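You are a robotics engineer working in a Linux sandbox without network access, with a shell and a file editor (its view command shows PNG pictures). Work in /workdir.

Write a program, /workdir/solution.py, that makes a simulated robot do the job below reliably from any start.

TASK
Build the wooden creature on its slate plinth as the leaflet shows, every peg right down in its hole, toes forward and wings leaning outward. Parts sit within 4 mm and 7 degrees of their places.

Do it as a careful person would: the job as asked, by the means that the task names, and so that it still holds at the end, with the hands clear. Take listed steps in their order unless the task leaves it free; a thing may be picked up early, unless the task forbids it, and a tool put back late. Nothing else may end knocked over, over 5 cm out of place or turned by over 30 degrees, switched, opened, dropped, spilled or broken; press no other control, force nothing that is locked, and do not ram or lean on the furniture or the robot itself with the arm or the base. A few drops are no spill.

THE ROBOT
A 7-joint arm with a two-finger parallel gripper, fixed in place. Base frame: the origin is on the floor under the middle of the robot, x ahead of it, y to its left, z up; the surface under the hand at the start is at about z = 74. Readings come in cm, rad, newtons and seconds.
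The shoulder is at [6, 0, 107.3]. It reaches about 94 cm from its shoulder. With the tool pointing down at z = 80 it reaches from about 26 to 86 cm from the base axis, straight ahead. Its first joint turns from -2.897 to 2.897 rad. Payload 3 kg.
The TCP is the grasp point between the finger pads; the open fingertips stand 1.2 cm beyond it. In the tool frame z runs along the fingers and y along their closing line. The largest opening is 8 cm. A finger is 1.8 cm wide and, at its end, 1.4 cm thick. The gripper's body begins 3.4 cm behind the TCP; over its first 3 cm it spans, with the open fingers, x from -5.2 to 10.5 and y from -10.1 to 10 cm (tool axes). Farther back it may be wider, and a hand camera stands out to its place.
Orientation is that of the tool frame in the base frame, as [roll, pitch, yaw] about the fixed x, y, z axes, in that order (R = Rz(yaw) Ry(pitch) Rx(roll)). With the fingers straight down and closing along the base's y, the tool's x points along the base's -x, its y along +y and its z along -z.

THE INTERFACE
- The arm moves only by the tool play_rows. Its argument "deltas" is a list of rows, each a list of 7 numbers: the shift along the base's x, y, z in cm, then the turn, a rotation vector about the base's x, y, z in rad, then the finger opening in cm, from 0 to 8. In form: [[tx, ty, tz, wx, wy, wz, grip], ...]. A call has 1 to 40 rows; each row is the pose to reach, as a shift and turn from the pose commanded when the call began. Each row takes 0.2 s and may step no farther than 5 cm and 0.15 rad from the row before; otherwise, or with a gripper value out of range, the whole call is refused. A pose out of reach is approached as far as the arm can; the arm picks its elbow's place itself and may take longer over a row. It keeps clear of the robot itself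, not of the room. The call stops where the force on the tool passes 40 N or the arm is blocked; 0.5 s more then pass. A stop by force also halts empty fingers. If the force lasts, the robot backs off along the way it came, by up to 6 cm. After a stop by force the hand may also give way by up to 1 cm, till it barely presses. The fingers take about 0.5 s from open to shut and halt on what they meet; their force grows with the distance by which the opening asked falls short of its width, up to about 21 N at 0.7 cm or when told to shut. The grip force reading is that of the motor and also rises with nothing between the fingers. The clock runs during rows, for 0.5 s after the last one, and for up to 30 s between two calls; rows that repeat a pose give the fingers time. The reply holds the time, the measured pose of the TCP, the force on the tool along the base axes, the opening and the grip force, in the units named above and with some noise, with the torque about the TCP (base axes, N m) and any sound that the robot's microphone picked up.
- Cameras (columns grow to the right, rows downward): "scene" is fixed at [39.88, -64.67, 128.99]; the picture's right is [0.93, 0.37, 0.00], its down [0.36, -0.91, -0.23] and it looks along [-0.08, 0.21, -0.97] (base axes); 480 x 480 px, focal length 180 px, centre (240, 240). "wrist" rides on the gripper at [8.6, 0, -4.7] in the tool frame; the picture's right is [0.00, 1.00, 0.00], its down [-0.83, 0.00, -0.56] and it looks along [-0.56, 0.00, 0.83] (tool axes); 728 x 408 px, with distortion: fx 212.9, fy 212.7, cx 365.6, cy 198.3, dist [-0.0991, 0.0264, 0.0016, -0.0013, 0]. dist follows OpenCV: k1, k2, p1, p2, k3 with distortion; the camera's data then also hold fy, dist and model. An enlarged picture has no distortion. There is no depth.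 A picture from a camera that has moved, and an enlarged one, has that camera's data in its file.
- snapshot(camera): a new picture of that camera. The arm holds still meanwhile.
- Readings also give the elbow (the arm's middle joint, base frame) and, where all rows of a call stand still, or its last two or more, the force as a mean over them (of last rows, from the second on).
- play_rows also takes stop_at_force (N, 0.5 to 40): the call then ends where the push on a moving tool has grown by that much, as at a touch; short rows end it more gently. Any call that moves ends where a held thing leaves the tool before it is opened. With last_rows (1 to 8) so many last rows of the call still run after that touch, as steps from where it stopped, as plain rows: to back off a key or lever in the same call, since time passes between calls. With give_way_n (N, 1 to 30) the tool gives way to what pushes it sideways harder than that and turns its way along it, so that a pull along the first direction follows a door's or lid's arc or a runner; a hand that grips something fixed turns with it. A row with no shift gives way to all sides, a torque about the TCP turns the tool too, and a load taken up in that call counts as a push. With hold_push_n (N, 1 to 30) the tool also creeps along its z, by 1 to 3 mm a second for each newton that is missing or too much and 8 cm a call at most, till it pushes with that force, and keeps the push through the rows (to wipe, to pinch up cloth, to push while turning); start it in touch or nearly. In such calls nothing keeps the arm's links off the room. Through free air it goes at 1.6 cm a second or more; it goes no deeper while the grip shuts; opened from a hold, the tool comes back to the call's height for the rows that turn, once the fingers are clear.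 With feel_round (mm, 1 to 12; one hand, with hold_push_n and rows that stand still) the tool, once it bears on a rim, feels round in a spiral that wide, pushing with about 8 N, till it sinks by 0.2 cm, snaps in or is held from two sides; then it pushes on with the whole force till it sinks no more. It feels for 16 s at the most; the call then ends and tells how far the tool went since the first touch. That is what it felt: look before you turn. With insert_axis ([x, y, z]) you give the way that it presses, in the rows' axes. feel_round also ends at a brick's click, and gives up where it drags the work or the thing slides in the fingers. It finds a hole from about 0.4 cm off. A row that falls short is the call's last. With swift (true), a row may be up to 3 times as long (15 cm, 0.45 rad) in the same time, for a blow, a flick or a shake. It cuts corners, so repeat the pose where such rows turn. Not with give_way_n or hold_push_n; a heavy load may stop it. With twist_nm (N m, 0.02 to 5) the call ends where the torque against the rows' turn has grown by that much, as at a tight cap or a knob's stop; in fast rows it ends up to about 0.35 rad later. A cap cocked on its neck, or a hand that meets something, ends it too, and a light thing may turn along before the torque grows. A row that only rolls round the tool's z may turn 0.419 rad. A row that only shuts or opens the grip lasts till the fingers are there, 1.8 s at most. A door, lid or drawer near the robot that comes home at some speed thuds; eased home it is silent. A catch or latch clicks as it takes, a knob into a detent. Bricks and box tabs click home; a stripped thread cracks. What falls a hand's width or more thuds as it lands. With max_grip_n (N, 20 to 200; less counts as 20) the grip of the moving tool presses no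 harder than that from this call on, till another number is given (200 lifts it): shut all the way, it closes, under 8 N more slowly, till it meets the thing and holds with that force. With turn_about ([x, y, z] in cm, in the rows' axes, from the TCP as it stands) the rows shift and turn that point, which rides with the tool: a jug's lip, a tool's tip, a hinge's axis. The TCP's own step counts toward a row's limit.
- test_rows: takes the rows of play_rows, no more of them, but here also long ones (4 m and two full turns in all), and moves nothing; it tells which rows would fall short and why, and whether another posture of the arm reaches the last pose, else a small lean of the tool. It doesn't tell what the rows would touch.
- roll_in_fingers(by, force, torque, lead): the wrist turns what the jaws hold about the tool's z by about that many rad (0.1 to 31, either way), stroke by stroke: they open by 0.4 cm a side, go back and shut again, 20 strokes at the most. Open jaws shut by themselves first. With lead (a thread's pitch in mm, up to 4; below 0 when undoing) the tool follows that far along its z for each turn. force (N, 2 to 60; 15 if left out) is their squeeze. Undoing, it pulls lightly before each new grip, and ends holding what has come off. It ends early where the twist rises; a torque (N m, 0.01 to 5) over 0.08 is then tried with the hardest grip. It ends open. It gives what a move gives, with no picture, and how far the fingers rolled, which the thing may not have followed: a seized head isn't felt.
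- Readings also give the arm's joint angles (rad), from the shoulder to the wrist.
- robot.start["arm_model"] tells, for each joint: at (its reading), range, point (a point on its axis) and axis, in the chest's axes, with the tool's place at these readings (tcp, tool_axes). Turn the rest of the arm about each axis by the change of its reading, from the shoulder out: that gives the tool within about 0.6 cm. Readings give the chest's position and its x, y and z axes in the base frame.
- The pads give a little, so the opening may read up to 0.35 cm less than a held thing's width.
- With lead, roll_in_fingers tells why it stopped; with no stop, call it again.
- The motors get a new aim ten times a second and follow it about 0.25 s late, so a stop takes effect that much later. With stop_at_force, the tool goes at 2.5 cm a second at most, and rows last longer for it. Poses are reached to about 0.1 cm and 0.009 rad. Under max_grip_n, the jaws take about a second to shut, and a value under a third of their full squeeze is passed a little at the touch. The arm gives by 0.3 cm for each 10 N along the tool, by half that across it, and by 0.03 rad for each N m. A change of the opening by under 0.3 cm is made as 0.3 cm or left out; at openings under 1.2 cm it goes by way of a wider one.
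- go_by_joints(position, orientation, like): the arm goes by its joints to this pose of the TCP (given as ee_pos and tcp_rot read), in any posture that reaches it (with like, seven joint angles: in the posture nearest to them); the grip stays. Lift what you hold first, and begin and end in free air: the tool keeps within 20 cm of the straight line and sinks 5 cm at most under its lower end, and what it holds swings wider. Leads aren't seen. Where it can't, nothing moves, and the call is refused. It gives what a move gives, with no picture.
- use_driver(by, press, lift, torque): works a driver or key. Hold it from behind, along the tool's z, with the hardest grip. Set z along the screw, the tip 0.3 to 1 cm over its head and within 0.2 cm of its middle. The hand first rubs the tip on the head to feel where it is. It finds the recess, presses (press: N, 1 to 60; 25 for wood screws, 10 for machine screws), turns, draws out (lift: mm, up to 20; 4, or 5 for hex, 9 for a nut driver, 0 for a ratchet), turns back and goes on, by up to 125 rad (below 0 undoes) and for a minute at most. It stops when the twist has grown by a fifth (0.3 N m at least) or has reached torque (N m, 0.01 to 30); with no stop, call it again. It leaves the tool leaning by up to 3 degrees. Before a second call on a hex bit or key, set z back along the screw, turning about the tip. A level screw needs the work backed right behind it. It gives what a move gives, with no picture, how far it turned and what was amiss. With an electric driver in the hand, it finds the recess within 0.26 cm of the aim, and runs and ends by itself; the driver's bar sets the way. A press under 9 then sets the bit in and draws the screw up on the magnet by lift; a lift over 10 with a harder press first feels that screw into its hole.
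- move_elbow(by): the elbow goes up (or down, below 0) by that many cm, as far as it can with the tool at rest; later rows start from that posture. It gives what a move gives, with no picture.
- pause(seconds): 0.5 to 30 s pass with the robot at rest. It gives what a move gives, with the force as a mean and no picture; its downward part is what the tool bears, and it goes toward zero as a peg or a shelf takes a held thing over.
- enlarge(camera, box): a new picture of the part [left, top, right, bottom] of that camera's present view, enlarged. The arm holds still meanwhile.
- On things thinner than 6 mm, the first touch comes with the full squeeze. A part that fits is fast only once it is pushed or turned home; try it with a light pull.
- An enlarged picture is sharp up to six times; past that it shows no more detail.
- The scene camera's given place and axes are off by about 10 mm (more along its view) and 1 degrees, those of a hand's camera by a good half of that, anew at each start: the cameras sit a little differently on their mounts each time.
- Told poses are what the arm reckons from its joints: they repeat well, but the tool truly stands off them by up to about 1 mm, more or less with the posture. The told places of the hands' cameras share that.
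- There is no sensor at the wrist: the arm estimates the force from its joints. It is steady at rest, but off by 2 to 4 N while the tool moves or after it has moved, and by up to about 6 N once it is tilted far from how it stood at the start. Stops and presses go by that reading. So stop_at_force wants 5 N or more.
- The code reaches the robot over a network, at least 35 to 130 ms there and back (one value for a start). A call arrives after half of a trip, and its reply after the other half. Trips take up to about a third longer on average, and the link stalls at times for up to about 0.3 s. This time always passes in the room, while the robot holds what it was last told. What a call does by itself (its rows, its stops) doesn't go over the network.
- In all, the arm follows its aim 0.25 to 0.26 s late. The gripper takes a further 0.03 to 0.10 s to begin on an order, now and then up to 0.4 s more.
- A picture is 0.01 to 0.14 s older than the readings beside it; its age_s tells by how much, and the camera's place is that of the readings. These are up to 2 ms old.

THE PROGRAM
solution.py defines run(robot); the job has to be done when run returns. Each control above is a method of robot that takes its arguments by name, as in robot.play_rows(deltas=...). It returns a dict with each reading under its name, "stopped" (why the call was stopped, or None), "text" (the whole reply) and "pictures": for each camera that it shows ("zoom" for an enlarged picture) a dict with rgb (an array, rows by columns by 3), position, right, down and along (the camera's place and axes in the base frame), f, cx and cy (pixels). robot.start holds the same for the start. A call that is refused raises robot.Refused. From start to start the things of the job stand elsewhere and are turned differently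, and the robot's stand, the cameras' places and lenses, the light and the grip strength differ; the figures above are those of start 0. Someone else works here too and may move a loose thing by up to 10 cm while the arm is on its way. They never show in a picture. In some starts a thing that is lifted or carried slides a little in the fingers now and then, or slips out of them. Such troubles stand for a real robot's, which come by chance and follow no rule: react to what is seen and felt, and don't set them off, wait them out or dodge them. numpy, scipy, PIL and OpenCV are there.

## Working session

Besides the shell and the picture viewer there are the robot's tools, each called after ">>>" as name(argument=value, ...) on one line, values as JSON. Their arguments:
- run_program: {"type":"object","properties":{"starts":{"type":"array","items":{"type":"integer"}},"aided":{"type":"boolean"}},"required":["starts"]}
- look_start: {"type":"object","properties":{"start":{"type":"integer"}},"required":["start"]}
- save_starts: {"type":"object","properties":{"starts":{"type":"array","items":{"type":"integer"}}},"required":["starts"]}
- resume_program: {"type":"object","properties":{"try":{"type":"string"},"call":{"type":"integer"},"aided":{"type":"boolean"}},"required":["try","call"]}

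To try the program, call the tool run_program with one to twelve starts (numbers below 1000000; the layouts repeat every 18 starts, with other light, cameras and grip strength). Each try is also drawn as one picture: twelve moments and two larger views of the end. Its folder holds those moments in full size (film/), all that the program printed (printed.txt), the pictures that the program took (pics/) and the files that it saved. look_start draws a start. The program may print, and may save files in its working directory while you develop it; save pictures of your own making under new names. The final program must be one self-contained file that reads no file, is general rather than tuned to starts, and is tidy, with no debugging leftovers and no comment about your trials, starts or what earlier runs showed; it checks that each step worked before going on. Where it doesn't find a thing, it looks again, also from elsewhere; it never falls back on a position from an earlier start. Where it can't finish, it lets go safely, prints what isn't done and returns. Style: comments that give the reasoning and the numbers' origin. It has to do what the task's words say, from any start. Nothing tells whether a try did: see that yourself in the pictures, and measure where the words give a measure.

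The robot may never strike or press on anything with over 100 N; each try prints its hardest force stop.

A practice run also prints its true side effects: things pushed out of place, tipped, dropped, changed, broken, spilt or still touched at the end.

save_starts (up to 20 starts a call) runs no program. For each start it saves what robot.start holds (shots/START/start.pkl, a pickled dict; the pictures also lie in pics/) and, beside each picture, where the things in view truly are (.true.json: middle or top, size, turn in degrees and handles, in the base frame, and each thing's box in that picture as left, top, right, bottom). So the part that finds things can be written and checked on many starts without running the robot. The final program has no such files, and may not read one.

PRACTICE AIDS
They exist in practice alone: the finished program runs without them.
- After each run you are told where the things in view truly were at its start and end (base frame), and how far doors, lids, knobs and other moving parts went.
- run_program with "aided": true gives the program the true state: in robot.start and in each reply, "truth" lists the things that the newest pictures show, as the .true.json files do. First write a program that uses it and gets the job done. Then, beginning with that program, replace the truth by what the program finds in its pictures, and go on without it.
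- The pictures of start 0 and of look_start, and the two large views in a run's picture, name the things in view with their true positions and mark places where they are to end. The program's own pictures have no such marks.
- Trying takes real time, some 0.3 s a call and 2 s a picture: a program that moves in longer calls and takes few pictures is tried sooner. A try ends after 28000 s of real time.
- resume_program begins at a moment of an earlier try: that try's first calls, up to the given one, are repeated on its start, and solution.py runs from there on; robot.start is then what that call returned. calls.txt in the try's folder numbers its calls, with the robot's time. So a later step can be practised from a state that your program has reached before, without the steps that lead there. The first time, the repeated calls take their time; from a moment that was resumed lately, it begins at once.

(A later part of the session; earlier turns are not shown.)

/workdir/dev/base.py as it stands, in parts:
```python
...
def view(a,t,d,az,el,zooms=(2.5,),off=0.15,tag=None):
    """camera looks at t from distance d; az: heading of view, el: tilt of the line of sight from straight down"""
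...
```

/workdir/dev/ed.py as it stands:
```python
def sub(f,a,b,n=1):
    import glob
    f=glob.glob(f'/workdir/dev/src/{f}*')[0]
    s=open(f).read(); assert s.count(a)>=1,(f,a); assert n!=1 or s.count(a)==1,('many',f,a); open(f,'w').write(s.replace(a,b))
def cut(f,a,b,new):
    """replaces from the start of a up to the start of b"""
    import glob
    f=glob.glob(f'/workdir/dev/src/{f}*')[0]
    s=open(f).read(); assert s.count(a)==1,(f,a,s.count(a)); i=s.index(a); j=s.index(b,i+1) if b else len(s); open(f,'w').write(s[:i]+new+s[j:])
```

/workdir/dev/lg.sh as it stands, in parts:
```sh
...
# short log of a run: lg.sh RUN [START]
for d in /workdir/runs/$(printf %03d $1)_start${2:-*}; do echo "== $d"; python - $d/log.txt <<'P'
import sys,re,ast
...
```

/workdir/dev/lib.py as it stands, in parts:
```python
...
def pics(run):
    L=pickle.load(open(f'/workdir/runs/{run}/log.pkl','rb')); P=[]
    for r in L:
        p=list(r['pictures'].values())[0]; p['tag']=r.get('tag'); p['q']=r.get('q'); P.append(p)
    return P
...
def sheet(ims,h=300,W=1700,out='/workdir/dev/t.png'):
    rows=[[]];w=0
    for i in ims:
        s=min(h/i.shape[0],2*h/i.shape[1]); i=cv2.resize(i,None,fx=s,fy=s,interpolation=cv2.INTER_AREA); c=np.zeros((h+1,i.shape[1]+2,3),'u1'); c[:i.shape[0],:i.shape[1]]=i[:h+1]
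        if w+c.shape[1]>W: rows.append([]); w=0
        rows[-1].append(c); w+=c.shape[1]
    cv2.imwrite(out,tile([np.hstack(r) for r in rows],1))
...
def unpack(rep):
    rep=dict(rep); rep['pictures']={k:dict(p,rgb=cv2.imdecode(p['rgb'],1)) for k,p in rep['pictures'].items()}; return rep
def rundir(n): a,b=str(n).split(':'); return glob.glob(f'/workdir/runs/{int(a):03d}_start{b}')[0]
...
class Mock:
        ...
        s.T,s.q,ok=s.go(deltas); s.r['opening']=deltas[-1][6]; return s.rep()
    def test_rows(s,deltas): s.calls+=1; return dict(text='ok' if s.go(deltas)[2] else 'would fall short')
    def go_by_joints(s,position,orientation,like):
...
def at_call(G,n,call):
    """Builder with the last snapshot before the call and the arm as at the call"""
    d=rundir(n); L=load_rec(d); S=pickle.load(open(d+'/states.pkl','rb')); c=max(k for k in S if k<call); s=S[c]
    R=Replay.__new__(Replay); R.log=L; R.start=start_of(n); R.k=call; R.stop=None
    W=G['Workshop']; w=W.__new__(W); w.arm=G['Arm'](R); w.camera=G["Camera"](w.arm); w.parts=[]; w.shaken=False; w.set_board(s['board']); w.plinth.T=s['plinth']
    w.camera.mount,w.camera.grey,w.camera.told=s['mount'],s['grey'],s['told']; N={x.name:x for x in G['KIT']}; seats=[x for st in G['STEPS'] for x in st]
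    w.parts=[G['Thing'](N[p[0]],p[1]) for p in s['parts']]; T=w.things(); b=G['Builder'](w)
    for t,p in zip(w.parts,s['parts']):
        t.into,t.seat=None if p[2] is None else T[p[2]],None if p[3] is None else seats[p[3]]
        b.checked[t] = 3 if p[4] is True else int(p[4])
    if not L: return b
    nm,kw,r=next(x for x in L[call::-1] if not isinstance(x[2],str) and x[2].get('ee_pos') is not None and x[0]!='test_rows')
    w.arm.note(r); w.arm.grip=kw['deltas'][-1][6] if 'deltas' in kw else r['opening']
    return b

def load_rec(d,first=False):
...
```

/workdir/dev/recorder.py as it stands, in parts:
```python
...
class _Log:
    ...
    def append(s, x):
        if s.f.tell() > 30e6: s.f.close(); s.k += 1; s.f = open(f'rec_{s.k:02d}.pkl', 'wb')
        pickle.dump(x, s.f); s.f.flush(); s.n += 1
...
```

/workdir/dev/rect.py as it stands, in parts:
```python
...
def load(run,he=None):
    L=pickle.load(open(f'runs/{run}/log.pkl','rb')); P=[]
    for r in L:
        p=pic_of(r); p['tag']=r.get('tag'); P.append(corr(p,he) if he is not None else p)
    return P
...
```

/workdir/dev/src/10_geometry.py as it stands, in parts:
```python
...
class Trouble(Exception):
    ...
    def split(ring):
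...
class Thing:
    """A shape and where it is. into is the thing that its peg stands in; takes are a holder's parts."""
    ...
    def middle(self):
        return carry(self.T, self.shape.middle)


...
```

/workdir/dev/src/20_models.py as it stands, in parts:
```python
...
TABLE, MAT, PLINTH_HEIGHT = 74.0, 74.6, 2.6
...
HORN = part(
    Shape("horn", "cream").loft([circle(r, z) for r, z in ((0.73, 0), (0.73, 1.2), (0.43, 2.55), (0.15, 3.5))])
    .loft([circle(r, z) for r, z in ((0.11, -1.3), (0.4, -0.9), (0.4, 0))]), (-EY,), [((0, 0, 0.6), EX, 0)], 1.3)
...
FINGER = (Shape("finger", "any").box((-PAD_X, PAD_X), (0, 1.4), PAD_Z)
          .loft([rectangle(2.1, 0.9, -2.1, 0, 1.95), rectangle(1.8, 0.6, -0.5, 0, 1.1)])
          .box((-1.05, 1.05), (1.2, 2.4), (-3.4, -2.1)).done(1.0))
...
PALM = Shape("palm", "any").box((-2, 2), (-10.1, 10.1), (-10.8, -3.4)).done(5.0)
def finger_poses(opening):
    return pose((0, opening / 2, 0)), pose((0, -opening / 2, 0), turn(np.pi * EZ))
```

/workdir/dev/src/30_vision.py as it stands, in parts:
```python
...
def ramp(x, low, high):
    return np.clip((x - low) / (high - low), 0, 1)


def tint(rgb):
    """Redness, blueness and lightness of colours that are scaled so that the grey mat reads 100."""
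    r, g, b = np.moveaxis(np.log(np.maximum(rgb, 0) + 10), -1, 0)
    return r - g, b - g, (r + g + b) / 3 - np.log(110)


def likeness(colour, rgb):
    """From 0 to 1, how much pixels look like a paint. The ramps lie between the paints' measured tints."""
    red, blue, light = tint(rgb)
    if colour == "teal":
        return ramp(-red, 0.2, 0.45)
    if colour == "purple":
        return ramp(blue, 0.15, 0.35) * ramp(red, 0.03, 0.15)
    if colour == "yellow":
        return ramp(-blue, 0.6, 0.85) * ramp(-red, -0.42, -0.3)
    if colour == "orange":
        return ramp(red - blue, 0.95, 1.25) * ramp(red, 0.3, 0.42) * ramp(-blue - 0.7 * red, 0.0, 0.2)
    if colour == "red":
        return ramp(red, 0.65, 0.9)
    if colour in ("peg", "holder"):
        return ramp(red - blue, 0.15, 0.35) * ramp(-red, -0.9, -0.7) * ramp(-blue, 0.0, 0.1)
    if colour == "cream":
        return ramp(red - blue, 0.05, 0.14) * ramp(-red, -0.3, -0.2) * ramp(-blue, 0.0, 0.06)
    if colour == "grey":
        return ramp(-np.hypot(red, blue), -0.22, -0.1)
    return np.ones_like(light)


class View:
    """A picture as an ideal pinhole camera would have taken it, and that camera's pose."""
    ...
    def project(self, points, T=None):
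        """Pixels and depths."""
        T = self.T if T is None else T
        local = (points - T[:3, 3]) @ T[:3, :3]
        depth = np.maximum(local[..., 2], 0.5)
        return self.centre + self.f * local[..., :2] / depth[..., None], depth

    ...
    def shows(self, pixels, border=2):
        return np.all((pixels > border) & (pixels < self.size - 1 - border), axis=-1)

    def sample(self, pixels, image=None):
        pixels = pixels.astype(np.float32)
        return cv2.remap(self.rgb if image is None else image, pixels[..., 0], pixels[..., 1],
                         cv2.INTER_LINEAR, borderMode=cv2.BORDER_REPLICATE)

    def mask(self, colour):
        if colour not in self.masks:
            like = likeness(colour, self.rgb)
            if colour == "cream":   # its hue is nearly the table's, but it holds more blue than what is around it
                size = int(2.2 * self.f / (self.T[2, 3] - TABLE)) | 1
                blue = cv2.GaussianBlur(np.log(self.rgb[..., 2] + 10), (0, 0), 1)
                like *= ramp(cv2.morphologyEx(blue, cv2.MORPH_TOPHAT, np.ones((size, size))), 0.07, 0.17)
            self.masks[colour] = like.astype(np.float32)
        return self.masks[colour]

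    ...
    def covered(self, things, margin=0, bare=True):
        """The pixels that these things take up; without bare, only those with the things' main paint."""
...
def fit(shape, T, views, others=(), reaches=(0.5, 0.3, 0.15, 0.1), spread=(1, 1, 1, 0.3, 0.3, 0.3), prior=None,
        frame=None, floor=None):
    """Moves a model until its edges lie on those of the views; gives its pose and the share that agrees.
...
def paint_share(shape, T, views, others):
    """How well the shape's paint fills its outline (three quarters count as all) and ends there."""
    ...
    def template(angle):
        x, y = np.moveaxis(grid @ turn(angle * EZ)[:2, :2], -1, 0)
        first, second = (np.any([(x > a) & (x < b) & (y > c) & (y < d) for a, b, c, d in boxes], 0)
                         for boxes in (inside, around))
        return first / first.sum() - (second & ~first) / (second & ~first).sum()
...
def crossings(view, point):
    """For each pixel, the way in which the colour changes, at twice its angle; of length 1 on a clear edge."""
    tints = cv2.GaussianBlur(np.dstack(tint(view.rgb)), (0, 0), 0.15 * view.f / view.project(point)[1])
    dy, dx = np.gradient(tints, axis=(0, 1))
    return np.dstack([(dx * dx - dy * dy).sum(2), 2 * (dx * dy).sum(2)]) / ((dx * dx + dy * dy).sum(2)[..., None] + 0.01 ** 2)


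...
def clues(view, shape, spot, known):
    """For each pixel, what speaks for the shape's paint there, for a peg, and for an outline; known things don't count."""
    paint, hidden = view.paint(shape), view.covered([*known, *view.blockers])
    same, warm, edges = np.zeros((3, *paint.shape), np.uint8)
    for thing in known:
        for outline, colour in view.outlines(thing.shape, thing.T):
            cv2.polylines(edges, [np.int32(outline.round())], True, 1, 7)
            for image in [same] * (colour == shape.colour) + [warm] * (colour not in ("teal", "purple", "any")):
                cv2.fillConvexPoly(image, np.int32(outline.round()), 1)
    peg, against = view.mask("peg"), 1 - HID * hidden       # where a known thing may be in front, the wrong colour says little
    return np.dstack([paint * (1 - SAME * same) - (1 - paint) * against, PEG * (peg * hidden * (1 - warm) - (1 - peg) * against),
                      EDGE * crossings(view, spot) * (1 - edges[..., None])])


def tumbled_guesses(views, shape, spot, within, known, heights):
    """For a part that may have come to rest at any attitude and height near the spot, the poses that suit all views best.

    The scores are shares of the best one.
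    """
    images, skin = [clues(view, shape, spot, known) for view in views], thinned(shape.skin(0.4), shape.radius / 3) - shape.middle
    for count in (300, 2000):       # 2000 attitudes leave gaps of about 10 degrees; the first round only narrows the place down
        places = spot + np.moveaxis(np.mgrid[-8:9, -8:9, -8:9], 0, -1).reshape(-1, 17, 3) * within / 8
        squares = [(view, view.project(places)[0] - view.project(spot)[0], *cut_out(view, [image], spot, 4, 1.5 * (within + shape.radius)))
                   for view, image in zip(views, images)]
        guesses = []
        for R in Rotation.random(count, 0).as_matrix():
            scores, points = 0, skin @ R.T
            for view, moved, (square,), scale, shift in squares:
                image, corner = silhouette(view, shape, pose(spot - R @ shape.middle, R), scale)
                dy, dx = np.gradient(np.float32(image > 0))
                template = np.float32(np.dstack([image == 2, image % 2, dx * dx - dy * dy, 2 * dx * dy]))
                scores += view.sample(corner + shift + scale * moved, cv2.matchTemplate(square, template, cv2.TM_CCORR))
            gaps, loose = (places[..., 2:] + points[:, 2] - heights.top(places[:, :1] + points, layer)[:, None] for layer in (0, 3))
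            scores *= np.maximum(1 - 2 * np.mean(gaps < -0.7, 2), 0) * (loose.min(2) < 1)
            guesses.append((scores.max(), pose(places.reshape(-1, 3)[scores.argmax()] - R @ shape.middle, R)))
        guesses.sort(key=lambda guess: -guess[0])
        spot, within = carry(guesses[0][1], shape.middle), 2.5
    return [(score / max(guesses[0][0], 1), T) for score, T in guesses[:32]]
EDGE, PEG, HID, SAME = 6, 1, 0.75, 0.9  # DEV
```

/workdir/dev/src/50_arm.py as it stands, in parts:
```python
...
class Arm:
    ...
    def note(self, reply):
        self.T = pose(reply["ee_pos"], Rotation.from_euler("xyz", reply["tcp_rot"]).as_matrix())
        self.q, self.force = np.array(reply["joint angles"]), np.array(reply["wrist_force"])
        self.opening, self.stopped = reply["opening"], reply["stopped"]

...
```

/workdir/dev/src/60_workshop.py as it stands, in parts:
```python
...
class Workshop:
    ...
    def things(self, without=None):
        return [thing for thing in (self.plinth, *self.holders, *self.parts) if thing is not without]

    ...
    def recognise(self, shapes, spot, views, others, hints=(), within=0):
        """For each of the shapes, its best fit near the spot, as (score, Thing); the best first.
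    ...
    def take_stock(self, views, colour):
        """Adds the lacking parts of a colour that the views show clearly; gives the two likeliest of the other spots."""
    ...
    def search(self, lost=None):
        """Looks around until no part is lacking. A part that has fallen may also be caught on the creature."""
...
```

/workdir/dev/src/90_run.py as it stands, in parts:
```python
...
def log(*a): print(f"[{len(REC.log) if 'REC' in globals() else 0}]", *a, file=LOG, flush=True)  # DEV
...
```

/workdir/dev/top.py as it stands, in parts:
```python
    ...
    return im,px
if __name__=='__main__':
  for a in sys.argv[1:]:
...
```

View /workdir/dev/t.png

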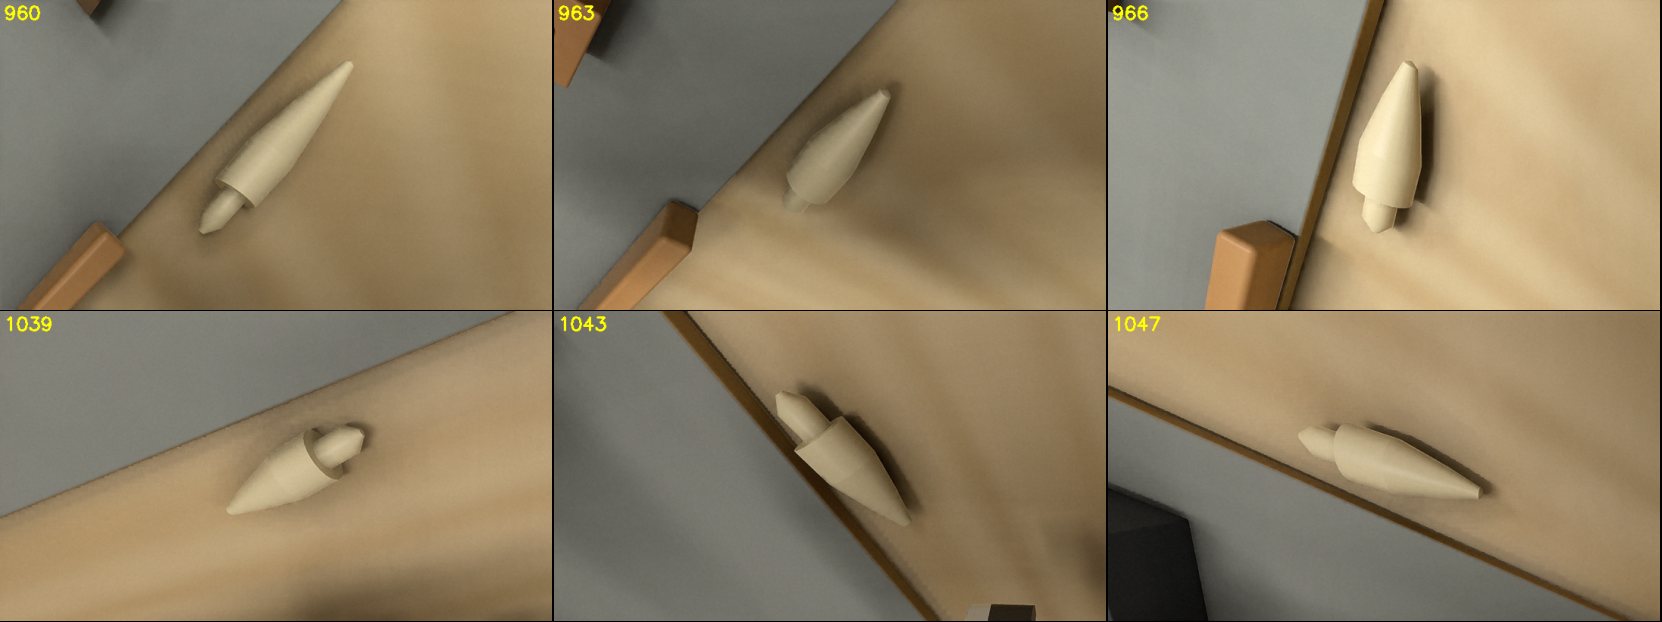

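```bash
cd /workdir/dev && cat > h1.py <<'E'
from top import *
import re
def views_before(n,call,b,k=3):
    L=load_rec(rundir(n)); w=b.shop; out=[]
    for i in range(call-1,0,-1):
        if L[i][0]=='enlarge':
            r=next(x[2] for x in L[i::-1] if not isinstance(x[2],str) and x[2].get('ee_pos') is not None and x[0]!='test_rows'); w.arm.note(r)
            out.append((unpack(L[i][2])['pictures']['zoom'],w.camera.mount,w.camera.grey,w.arm.T,w.arm.opening))
            if len(out)==k: return out[::-1]
if __name__=='__main__':
  cases=[]
  for d in sorted(glob.glob('/workdir/runs/%s_start*'%sys.argv[1])):
    n=d.split('/')[-1].replace('_start',':')
    for l in open(d+'/log.txt'):
        m=re.match(r"\[(\d+)\] inspect \[(.*?)\] 3 \[\('horn', ([\d.]+)",l)
        if m and float(m[3])>.3:
            c=int(m[1]); b=at_call(G,n,c); S=pickle.load(open(d+'/states.pkl','rb')); cases.append((n,c,np.array(m[2].split(),float),views_before(n,c,b)))
  pickle.dump(cases,open('horns.pkl','wb')); print(len(cases))
E
cat > h2.py <<'E'
from top import *
import lib
lib.load_rec_full=lib.load_rec; lib.load_rec=lambda d,first=False: lib.load_rec_full(d,True) if first else []
ims=[]
for n,c,spot,vs in pickle.load(open('horns.pkl','rb')):
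    b=at_call(G,n,c); w=b.shop
    views=[View(p,m,g,[Thing(PALM,T)]+[Thing(FINGER,T@F) for F in finger_poses(o)]) for p,m,g,T,o in vs]
    others=[t for t in w.things() if t.shape is not HORN]
    s,t=w.recognise([HORN],spot,views,others)[0]
    T,a=fit(HORN,t.T,views,others,(0.15,),floor=w.floor); tt=[]
    for v in views:
        ins=v.covered([t]); ring=v.covered([t],25)&~v.covered([t],3); r,bl,l=tint(v.rgb)
        tt.append([np.median(x[m]) for m in (ins,ring) for x in (r,bl,l)])
        if spot[2]<75: ims+= [np.dstack([np.uint8(v.mask('cream')*255)]*3)]
    print(n,c,'table' if spot[2]<75 else 'mat  ',round(s,2),'agree',round(a,2),'paint',round(paint_share(HORN,T,views,others),2),np.mean(tt,0).round(2))
sheet(ims,h=155)
E
export OMP_NUM_THREADS=1; python h1.py 037 && python h2.py
```

```text
17
037:37 871 table 0.71 agree 0.84 paint 0.85 [ 0.1  -0.17  0.34  0.15 -0.22  0.09]
037:37 915 mat   0.85 agree 0.88 paint 0.96 [ 0.1  -0.16  0.34  0.06 -0.09 -0.08]
037:37 947 table 0.73 agree 0.78 paint 0.94 [ 0.1  -0.17  0.3   0.16 -0.23  0.11]
037:37 1000 table 0.68 agree 0.74 paint 0.92 [ 0.1  -0.17  0.29  0.16 -0.22  0.04]
037:44 72 mat   0.87 agree 0.95 paint 0.92 [ 0.07 -0.15  0.31 -0.   -0.01 -0.19]
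037:44 89 mat   0.86 agree 0.96 paint 0.9 [ 0.07 -0.15  0.26 -0.   -0.01 -0.24]
037:44 137 mat   0.87 agree 0.92 paint 0.94 [ 0.07 -0.15  0.28  0.   -0.01 -0.17]
037:44 920 table 0.69 agree 0.78 paint 0.88 [ 0.09 -0.16  0.23  0.14 -0.21  0.01]
037:44 1010 table 0.74 agree 0.84 paint 0.87 [ 0.09 -0.18  0.14  0.15 -0.23 -0.04]
037:53 1001 mat   0.94 agree 0.95 paint 0.98 [ 0.1  -0.16  0.18  0.01 -0.01 -0.3 ]
037:53 1048 table 0.17 agree 0.22 paint 0.74 [ 0.11 -0.16  0.23  0.13 -0.17  0.12]
037:60 925 mat   0.94 agree 0.94 paint 1.0 [ 0.09 -0.16  0.32  0.01 -0.01 -0.15]
037:60 967 table 0.17 agree 0.28 paint 0.64 [ 0.1  -0.18  0.17  0.15 -0.23 -0.15]
037:60 1003 table 0.15 agree 0.23 paint 0.64 [ 0.1  -0.18  0.16  0.15 -0.23 -0.18]
037:67 775 mat   0.85 agree 0.88 paint 0.97 [ 0.1  -0.17  0.23  0.11 -0.15 -0.19]
037:67 822 mat   0.9 agree 0.95 paint 0.95 [ 0.11 -0.17  0.22  0.02 -0.02 -0.23]
037:67 868 mat   0.95 agree 0.95 paint 0.98 [ 0.11 -0.17  0.14  0.02 -0.02 -0.31]
```

View /workdir/dev/t.png

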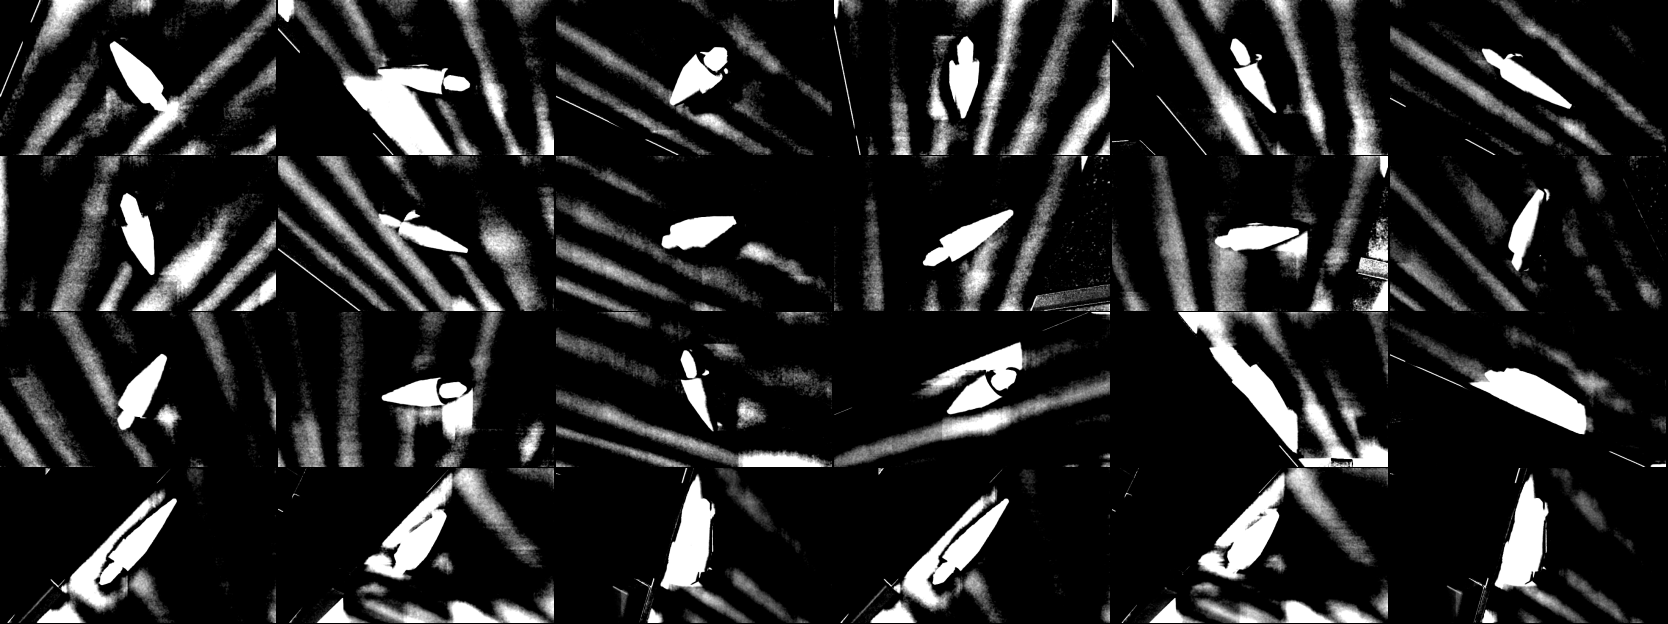

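```bash
cd /workdir/dev && cat > h3.py <<'E'
from top import *
ims=[]
for n,c,spot,vs in pickle.load(open('horns.pkl','rb')):
  if c in (871,920,1048,967):
    for p,m,g,T,o in vs:
        v=View(p,m,g); r,b,l=tint(cv2.GaussianBlur(v.rgb,(0,0),2))
        ims+=[v.raw[...,::-1]]+[cv2.applyColorMap(np.uint8(255*ramp(x,a,bb)),cv2.COLORMAP_JET) for x,a,bb in ((r,0.04,0.24),(-b,0.1,0.35),(r+0.6*b,-0.04,0.06))]
sheet(ims,h=118)
E
python h3.py
```

```text
(no output)
```

View /workdir/dev/t.png

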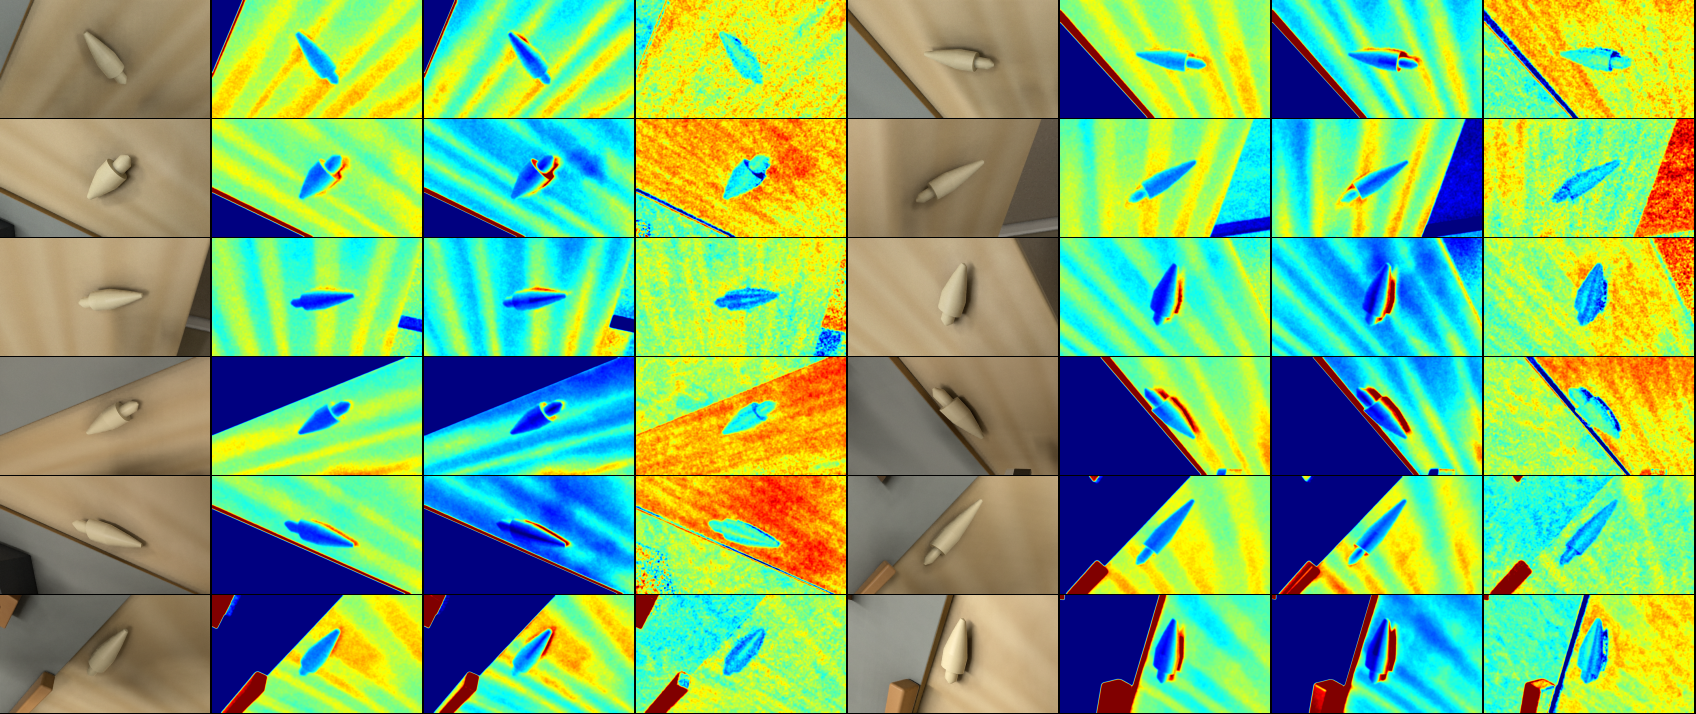

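```bash
cd /workdir/dev && cat > h4.py <<'E'
# survey views of a run -> survey.pkl
from top import *
cases=[]
for d in sorted(glob.glob('/workdir/runs/%s_start*'%sys.argv[1])):
    n=d.split('/')[-1].replace('_start',':'); S=pickle.load(open(d+'/states.pkl','rb')); c=min(k for k in S if S[k]['parts'])
    L=load_rec(d)[:c+1]; b=at_call(G,n,c+1); w=b.shop; out=[]
    for i in range(min(S),c+1):
        if L[i][0]=='enlarge':
            r=next(x[2] for x in L[i::-1] if not isinstance(x[2],str) and x[2].get('ee_pos') is not None and x[0]!='test_rows'); w.arm.note(r)
            out.append((unpack(L[i][2])['pictures']['zoom'],w.camera.mount,w.camera.grey,w.arm.T,w.arm.opening))
    cases.append((n,c+1,out[:7])); print(n,c,len(out))
pickle.dump(cases,open('survey.pkl','wb'))
E
cat > h5.py <<'E'
from top import *
import lib
lib.load_rec_full=lib.load_rec; lib.load_rec=lambda d,first=False: lib.load_rec_full(d,True) if first else []
mk=lambda vs:[View(p,m,g,[Thing(PALM,T)]+[Thing(FINGER,T@F) for F in finger_poses(o)]) for p,m,g,T,o in vs]
ims=[]
for n,c,vs in pickle.load(open('survey.pkl','rb')):
    w=at_call(G,n,c).shop; views=mk(vs); horns=[t for t in w.parts if t.shape is HORN]; w.parts=[t for t in w.parts if t not in horns]
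    spots=sum(len(w.spots(v,'cream',w.parts)) for v in views); d=w.take_stock(views,'cream')
    print(n,'spots',spots,[(round(t.score,2),'table' if t.middle[2]<75 else 'mat',min(np.linalg.norm(t.middle-h.middle) for h in horns).round(1)) for t in w.parts if t.shape is HORN])
    for h in horns:
        if h.middle[2]<75:
            for v in views:
                u=v.project(h.middle)[0]
                if v.shows(u,20): ims+=[cv2.getRectSubPix(x,(120,120),tuple(u)) for x in (v.raw[...,::-1].copy(),np.dstack([np.uint8(v.mask('cream')*255)]*3))]
sheet(ims,h=140,out='t2.png')
E
export OMP_NUM_THREADS=1; python h4.py 037; python h5.py | sed 's/np.float[0-9]*//g'; cp t2.png t1.png
cat > /tmp/e.py <<'E'
from ed import *
sub('30','''            if colour == "cream":   # its hue is nearly the table's, but it holds more blue than what is around it
                size = int(2.2 * self.f / (self.T[2, 3] - TABLE)) | 1
                blue = cv2.GaussianBlur(np.log(self.rgb[..., 2] + 10), (0, 0), 1)
                like *= ramp(cv2.morphologyEx(blue, cv2.MORPH_TOPHAT, np.ones((size, size))), 0.07, 0.17)
''','''            if colour == "cream":
                # Its hue is nearly the table's, only less red by about 0.05, and it holds more blue than what is around it.
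                size, rgb = int(2.2 * self.f / (self.T[2, 3] - TABLE)) | 1, cv2.GaussianBlur(self.rgb, (0, 0), 1)
                red, wooden = tint(rgb)[0], like > 0.9
                if wooden.mean() > 0.2:
                    like *= ramp(np.median(red[wooden]) - red, 0.005, 0.035)
                like *= ramp(cv2.morphologyEx(np.log(rgb[..., 2] + 10), cv2.MORPH_TOPHAT, np.ones((size, size))), 0.07, 0.17)
''')
E
PYTHONPATH=. python /tmp/e.py; python h5.py | sed 's/np.float[0-9]*//g'; python h2.py | cut -c1-60; python -c "
import cv2,numpy as np
a=[cv2.imread(f) for f in ('t1.png','t2.png','t.png')]; W=max(x.shape[1] for x in a); cv2.imwrite('t.png',np.vstack([np.pad(x,((0,10),(0,W-x.shape[1]),(0,0))) for x in a]))"
```

```text
037:37 53 8
037:44 50 8
037:52 52 8
037:53 61 8
037:60 52 8
037:67 58 8
037:37 spots 28 [((1.0), 'mat', (0.0)), ((0.69), 'table', (0.1))]
037:44 spots 34 [((0.89), 'table', (0.0)), ((0.66), 'mat', (0.0))]
037:52 spots 41 [((0.92), 'mat', (0.0)), ((0.82), 'mat', (0.0))]
037:53 spots 38 [((0.91), 'mat', (0.0)), ((0.66), 'table', (0.0))]
037:60 spots 33 [((0.97), 'mat', (0.0)), ((0.73), 'table', (0.0))]
037:67 spots 24 [((0.95), 'mat', (0.0)), ((0.82), 'mat', (0.0))]
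037:37 spots 5 [((1.0), 'mat', (0.0)), ((0.74), 'table', (0.1))]
037:44 spots 8 [((0.89), 'table', (0.0)), ((0.74), 'mat', (0.0))]
037:52 spots 12 [((0.94), 'mat', (0.0)), ((0.84), 'mat', (0.0))]
037:53 spots 12 [((0.91), 'mat', (0.0)), ((0.72), 'table', (0.0))]
037:60 spots 11 [((0.97), 'mat', (0.0)), ((0.76), 'table', (0.0))]
037:67 spots 4 [((0.95), 'mat', (0.0)), ((0.84), 'mat', (0.0))]
037:37 871 table 0.83 agree 0.84 paint 1.0 [ 0.1  -0.17  0.3
037:37 915 mat   0.87 agree 0.88 paint 0.99 [ 0.1  -0.16  0.
037:37 947 table 0.78 agree 0.78 paint 1.0 [ 0.1  -0.17  0.3
037:37 1000 table 0.74 agree 0.74 paint 0.99 [ 0.1  -0.17  0
037:44 72 mat   0.94 agree 0.95 paint 0.99 [ 0.07 -0.15  0.3
037:44 89 mat   0.95 agree 0.96 paint 0.99 [ 0.07 -0.15  0.2
037:44 137 mat   0.92 agree 0.92 paint 1.0 [ 0.07 -0.15  0.2
037:44 920 table 0.78 agree 0.78 paint 0.99 [ 0.09 -0.16  0.
037:44 1010 table 0.83 agree 0.84 paint 0.99 [ 0.09 -0.18  0
037:53 1001 mat   0.96 agree 0.95 paint 1.0 [ 0.1  -0.16  0.
037:53 1048 table 0.75 agree 0.77 paint 0.96 [ 0.09 -0.15  0
037:60 925 mat   0.94 agree 0.94 paint 1.0 [ 0.09 -0.16  0.3
037:60 967 table 0.74 agree 0.77 paint 0.99 [ 0.09 -0.17  0.
037:60 1003 table 0.76 agree 0.77 paint 0.98 [ 0.09 -0.17  0
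037:67 775 mat   0.87 agree 0.88 paint 1.0 [ 0.1  -0.17  0.2
037:67 822 mat   0.94 agree 0.95 paint 0.99 [ 0.11 -0.17  0.
037:67 868 mat   0.95 agree 0.95 paint 0.98 [ 0.11 -0.17  0.
```

View /workdir/dev/t.png

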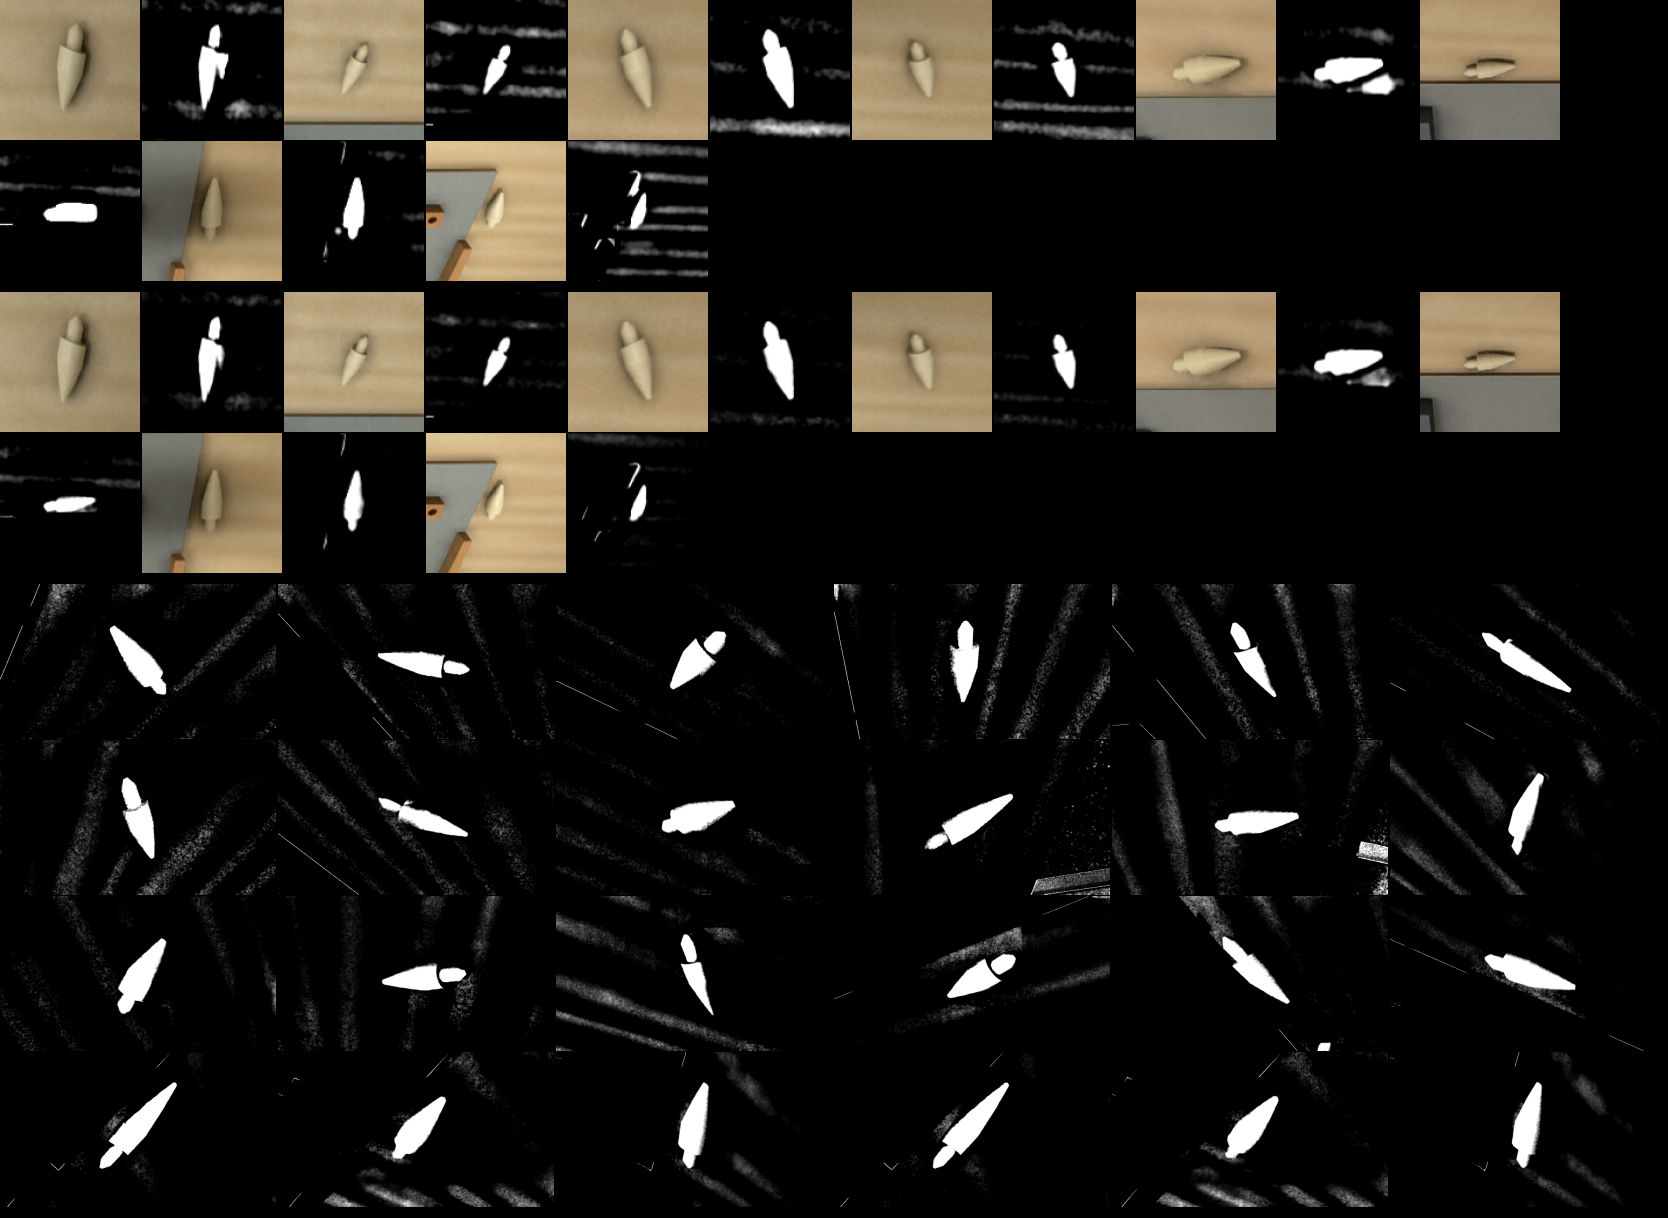

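```bash
cd /workdir/dev && cat > /tmp/e.py <<'E'
from ed import *
sub('30','''ramp(np.median(red[wooden]) - red, 0.005, 0.035)''','''ramp(max(np.median(red[wooden]), 0.13) - red, 0.005, 0.035)''')
sub('30','''                scores += view.sample(corner + shift + scale * moved, cv2.matchTemplate(square, template, cv2.TM_CCORR))
''','''                matches = cv2.matchTemplate(square, template[:len(square), :len(square)], cv2.TM_CCORR)
                scores += view.sample(corner + shift + scale * moved, matches)
''')
sub('30','''1 - HID * hidden ''','''1 - 0.75 * hidden''')
sub('30','''    return np.dstack([paint * (1 - SAME * same) - (1 - paint) * against, PEG * (peg * hidden * (1 - warm) - (1 - peg) * against),
                      EDGE * crossings(view, spot) * (1 - edges[..., None])])''','''    return np.dstack([paint * (1 - 0.9 * same) - (1 - paint) * against, peg * hidden * (1 - warm) - (1 - peg) * against,
                      6 * crossings(view, spot) * (1 - edges[..., None])])      # an outline has far fewer pixels than a face''')
sub('30','''EDGE, PEG, HID, SAME = 6, 1, 0.75, 0.9  # DEV
''','')
E
PYTHONPATH=. python /tmp/e.py; cat > rough.py <<'E'
import glob,re,sys
rows=[]
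for f in sorted(glob.glob('/workdir/runs/*/log.txt')):
    r=int(f.split('/')[3][:3])
    if r<int(sys.argv[1]): continue
    L=open(f).read().split('\n')
    for i,l in enumerate(L):
        m=re.search(r'MOVE (.*?) [\d.]+ p(-?\d+) w([\d.]+) g([\d.]+) (.*)',l)
        if m:
            out='ok'
            for k in L[i+1:]:
                if 'TROUBLE' in k: out=k.split('TROUBLE')[1][:60]; break
                if 'opened' in k: break
            if 'no longer' in out or 'finds no way' in out: continue
            rows.append((m[2]=='-1',m[1].split()[-1],float(m[4]),m[2],m[3],m[5],f.split('/')[3]+l.split(']')[0],out))
for r in sorted(rows):
    if r[0] and len(sys.argv)<3 or r[-1]!='ok': print(*r[1:])
print(len(rows),sum(r[0] for r in rows))
E
python rough.py 32
```

```text
body 0.3 0 5.6 t0/0 c0.1/0.1 plinth 033_start52[323  the arm was stopped on its way (stopped in row 4: the held 
crest 0.3 0 0.7 t1/0 c0.1/0.1 body 032_start34[465  the body is not where it was
head 0.4 0 3.8 t36/30 c2.2/0.3 neck 033_start41[840  the arm can't change its posture
horn 1.3 0 1.5 t46/28 c1.3/0.6 head 032_start32[848  the arm was stopped on its way (stopped in row 14: the held
horn 1.4 0 1.5 t8/91 c1.0/3.3 head 032_start35[1044  the arm can't change its posture
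leg 0.3 2 1.4 t0/0 c0.1/0.1 plinth 032_start34[274  the arm was stopped on its way up (stopped in row 14: the h
leg 0.4 0 2.4 t2/2 c0.1/0.1 plinth 032_start34[187  the arm was stopped on its way (stopped in row 9: the held 
leg 0.8 0 2.4 t23/23 c0.3/0.3 table 032_start42[115  the arm was stopped on its way (stopped in row 29: the held
leg 0.8 0 2.4 t30/60 c0.6/0.8 holder 033_start53[189  the front leg slipped out of the fingers
leg 0.8 0 2.4 t30/60 c1.1/0.9 holder 032_start19[68  the front leg slipped out of the fingers
leg 0.9 0 2.4 t52/38 c1.5/0.7 plinth 037_start52[182  the front leg slipped out of the fingers
neck 0.7 0 1.0 t45/45 c0.6/0.4 body 037_start52[637  the arm was stopped on its way (stopped in row 10: the held
wing 1.5 0 0.6 t33/34 c0.9/0.5 body 033_start52[688  the arm was stopped on its way (stopped in row 17: the held
wing 1.7 3 4.2 t47/38 c2.1/0.7 holder 032_start19[802  the arm was stopped on its way (stopped in row 12: the held
wing 1.7 3 4.2 t53/53 c0.8/0.8 body 032_start42[685  the arm was stopped on its way up (stopped in row 9: the he
wing 1.7 3 4.2 t53/53 c0.8/0.9 body 033_start53[995  the arm was stopped on its way (stopped in row 25: the held
wing 1.7 3 4.2 t53/53 c2.2/0.9 body 033_start53[1082  the right wing slipped out of the fingers
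horn 0.9 -1 4.8 t11/7 c0.4/0.2 table 032_start28[62 ok
horn 0.9 -1 4.8 t12/15 c0.6/0.4 table 033_start41[952 ok
horn 0.9 -1 4.8 t23/24 c0.5/0.5 table 032_start32[908 ok
horn 1.0 -1 4.8 t0/4 c0.4/0.4 table 032_start32[986 ok
horn 1.3 -1 4.8 t34/33 c2.2/0.4 table 037_start37[915 ok
horn 1.4 -1 4.8 t23/25 c0.8/0.5 table 037_start44[137 ok
horn 2.1 -1 1.1 t46/44 c0.6/0.7 holder 037_start37[947  the fingers did not close on the horn as they should
leg 0.9 -1 6.9 t0/0 c0.3/0.2 table 037_start44[254 ok
leg 0.9 -1 6.9 t0/1 c0.3/0.2 table 033_start44[103 ok
leg 0.9 -1 6.9 t23/22 c0.3/0.3 table 033_start53[156 ok
leg 0.9 -1 6.9 t23/23 c0.3/0.3 table 037_start53[155 ok
leg 1.1 -1 2.5 t0/1 c0.1/0.1 table 037_start52[146 ok
leg 1.1 -1 5.5 t11/11 c0.2/0.2 table 033_start37[180 ok
leg 1.1 -1 6.1 t0/1 c0.2/0.1 table 033_start40[123 ok
leg 1.2 -1 2.3 t11/12 c0.3/0.1 table 032_start32[180 ok
leg 1.2 -1 2.5 t0/0 c0.1/0.1 table 033_start52[147 ok
leg 1.2 -1 2.5 t0/1 c0.1/0.1 table 037_start60[152  the arm was stopped on its way (stopped in row 24: the held
leg 1.2 -1 2.5 t11/12 c0.3/0.1 table 032_start35[149 ok
leg 1.3 -1 1.0 t23/11 c0.4/0.2 table 033_start53[259 ok
leg 1.3 -1 2.5 t0/0 c0.2/0.1 table 032_start32[102 ok
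leg 1.3 -1 2.5 t0/13 c0.2/0.3 table 032_start19[288 ok
leg 1.4 -1 2.4 t46/45 c1.7/0.7 holder 032_start34[156 ok
leg 1.5 -1 2.5 t46/45 c0.9/0.5 holder 033_start44[135 ok
leg 1.5 -1 6.9 t34/44 c2.1/0.9 table 037_start37[226 ok
leg 1.7 -1 1.0 t23/23 c0.8/0.7 table 033_start44[230 ok
leg 1.7 -1 2.7 t34/34 c0.4/0.3 table 037_start44[173 ok
leg 1.8 -1 6.9 t34/44 c1.9/0.9 table 032_start19[123 ok
leg 2.1 -1 6.9 t35/44 c1.6/0.8 table 033_start37[102 ok
leg 2.2 -1 1.5 t36/62 c0.5/1.1 holder 032_start19[433 ok
leg 2.5 -1 2.5 t10/28 c0.3/0.6 table 032_start19[257  the fingers did not close on the front leg as they should
wing 0.9 -1 4.3 t11/26 c0.1/0.3 table 037_start44[753 ok
wing 0.9 -1 4.3 t11/26 c0.1/0.4 table 033_start44[731 ok
wing 0.9 -1 4.3 t23/29 c0.8/0.6 table 032_start35[734  the arm did not get there (no way on)
wing 0.9 -1 4.3 t23/29 c1.6/0.6 table 032_start35[789  the arm did not get there (no way on)
wing 1.0 -1 4.3 t12/13 c0.3/0.3 table 033_start53[1046 ok
wing 1.0 -1 4.3 t23/29 c1.4/0.4 table 032_start35[762  the arm did not get there (no way on)
wing 1.0 -1 4.3 t23/50 c0.7/1.3 holder 032_start42[519 ok
wing 1.0 -1 4.3 t34/40 c1.2/0.6 table 037_start53[842 ok
wing 1.0 -1 4.3 t34/40 c1.7/0.6 table 032_start35[823 ok
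wing 1.0 -1 4.3 t34/43 c2.0/1.2 holder 032_start35[639 ok
wing 1.1 -1 4.3 t23/51 c0.5/1.0 holder 037_start60[606 ok
wing 1.1 -1 4.3 t36/39 c0.8/1.0 holder 032_start19[1017 ok
wing 1.2 -1 4.3 t11/31 c0.2/0.5 table 032_start28[540 ok
wing 1.3 -1 4.3 t35/43 c0.7/1.2 holder 037_start37[655 ok
wing 1.4 -1 1.8 t0/1 c0.5/0.1 table 033_start40[653 ok
wing 1.4 -1 4.3 t34/43 c1.3/1.2 holder 032_start35[566  the arm did not get there (no way on)
wing 1.4 -1 4.3 t34/44 c1.3/1.3 holder 037_start53[603  the arm was stopped on its way (stopped in row 6: the held 
wing 1.4 -1 4.3 t35/42 c0.7/1.3 holder 033_start44[637 ok
wing 1.5 -1 2.6 t0/6 c0.4/0.1 table 032_start19[840 ok
wing 1.5 -1 2.7 t0/16 c0.4/0.3 table 032_start32[68 ok
wing 1.5 -1 4.3 t12/16 c0.4/0.2 table 033_start41[675 ok
wing 1.5 -1 4.3 t34/43 c0.6/1.2 holder 032_start19[772  the arm was stopped on its way up (stopped in row 5: the he
wing 1.5 -1 4.3 t35/40 c1.0/0.6 table 033_start53[964 ok
wing 1.5 -1 4.3 t35/43 c0.7/1.2 holder 033_start37[609 ok
wing 1.6 -1 2.7 t23/12 c0.4/0.3 table 032_start42[653 ok
wing 1.7 -1 2.6 t23/23 c0.5/0.4 table 037_start67[612 ok
wing 1.7 -1 4.3 t35/43 c0.7/1.1 holder 033_start53[702  the arm was stopped on its way (stopped in row 5: the held 
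wing 1.7 -1 4.7 t11/24 c0.6/0.6 table 032_start32[682 ok
wing 1.8 -1 4.3 t23/57 c0.5/1.6 holder 033_start53[818  the left wing slipped out of the fingers
wing 1.8 -1 4.7 t0/3 c0.4/0.2 table 032_start28[664 ok
wing 1.9 -1 3.0 t23/54 c0.6/2.0 holder 033_start53[757  the arm was stopped on its way up (stopped in row 7: the he
wing 2.0 -1 4.2 t46/34 c1.4/0.7 holder 033_start41[590 ok
wing 2.2 -1 3.0 t23/23 c0.5/0.4 table 037_start53[714 ok
wing 2.2 -1 3.1 t0/12 c0.7/0.2 table 033_start40[537 ok
wing 2.3 -1 3.3 t35/34 c0.7/0.4 table 037_start60[687  the fingers did not close on the right wing as they should
wing 2.4 -1 1.9 t10/10 c0.8/0.2 table 032_start42[619  the arm was stopped on its way (stopped in row 15: the held
wing 2.4 -1 6.1 t46/45 c0.9/0.6 holder 033_start52[774  the fingers did not close on the right wing as they should
wing 2.4 -1 6.1 t46/45 c0.9/0.6 holder 037_start52[814  the fingers did not close on the right wing as they should
wing 2.5 -1 1.9 t10/10 c0.7/0.2 table 037_start60[742 ok
wing 2.5 -1 4.9 t23/23 c0.5/0.2 table 032_start42[734 ok
wing 2.6 -1 5.0 t46/58 c1.8/1.8 holder 037_start53[659  the left wing slipped out of the fingers
wing 2.7 -1 4.6 t46/31 c0.6/0.3 holder 032_start35[603  the arm did not get there (no way on)
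wing 3.2 -1 3.4 t34/33 c1.7/0.7 table 037_start37[95 ok
358 73
```

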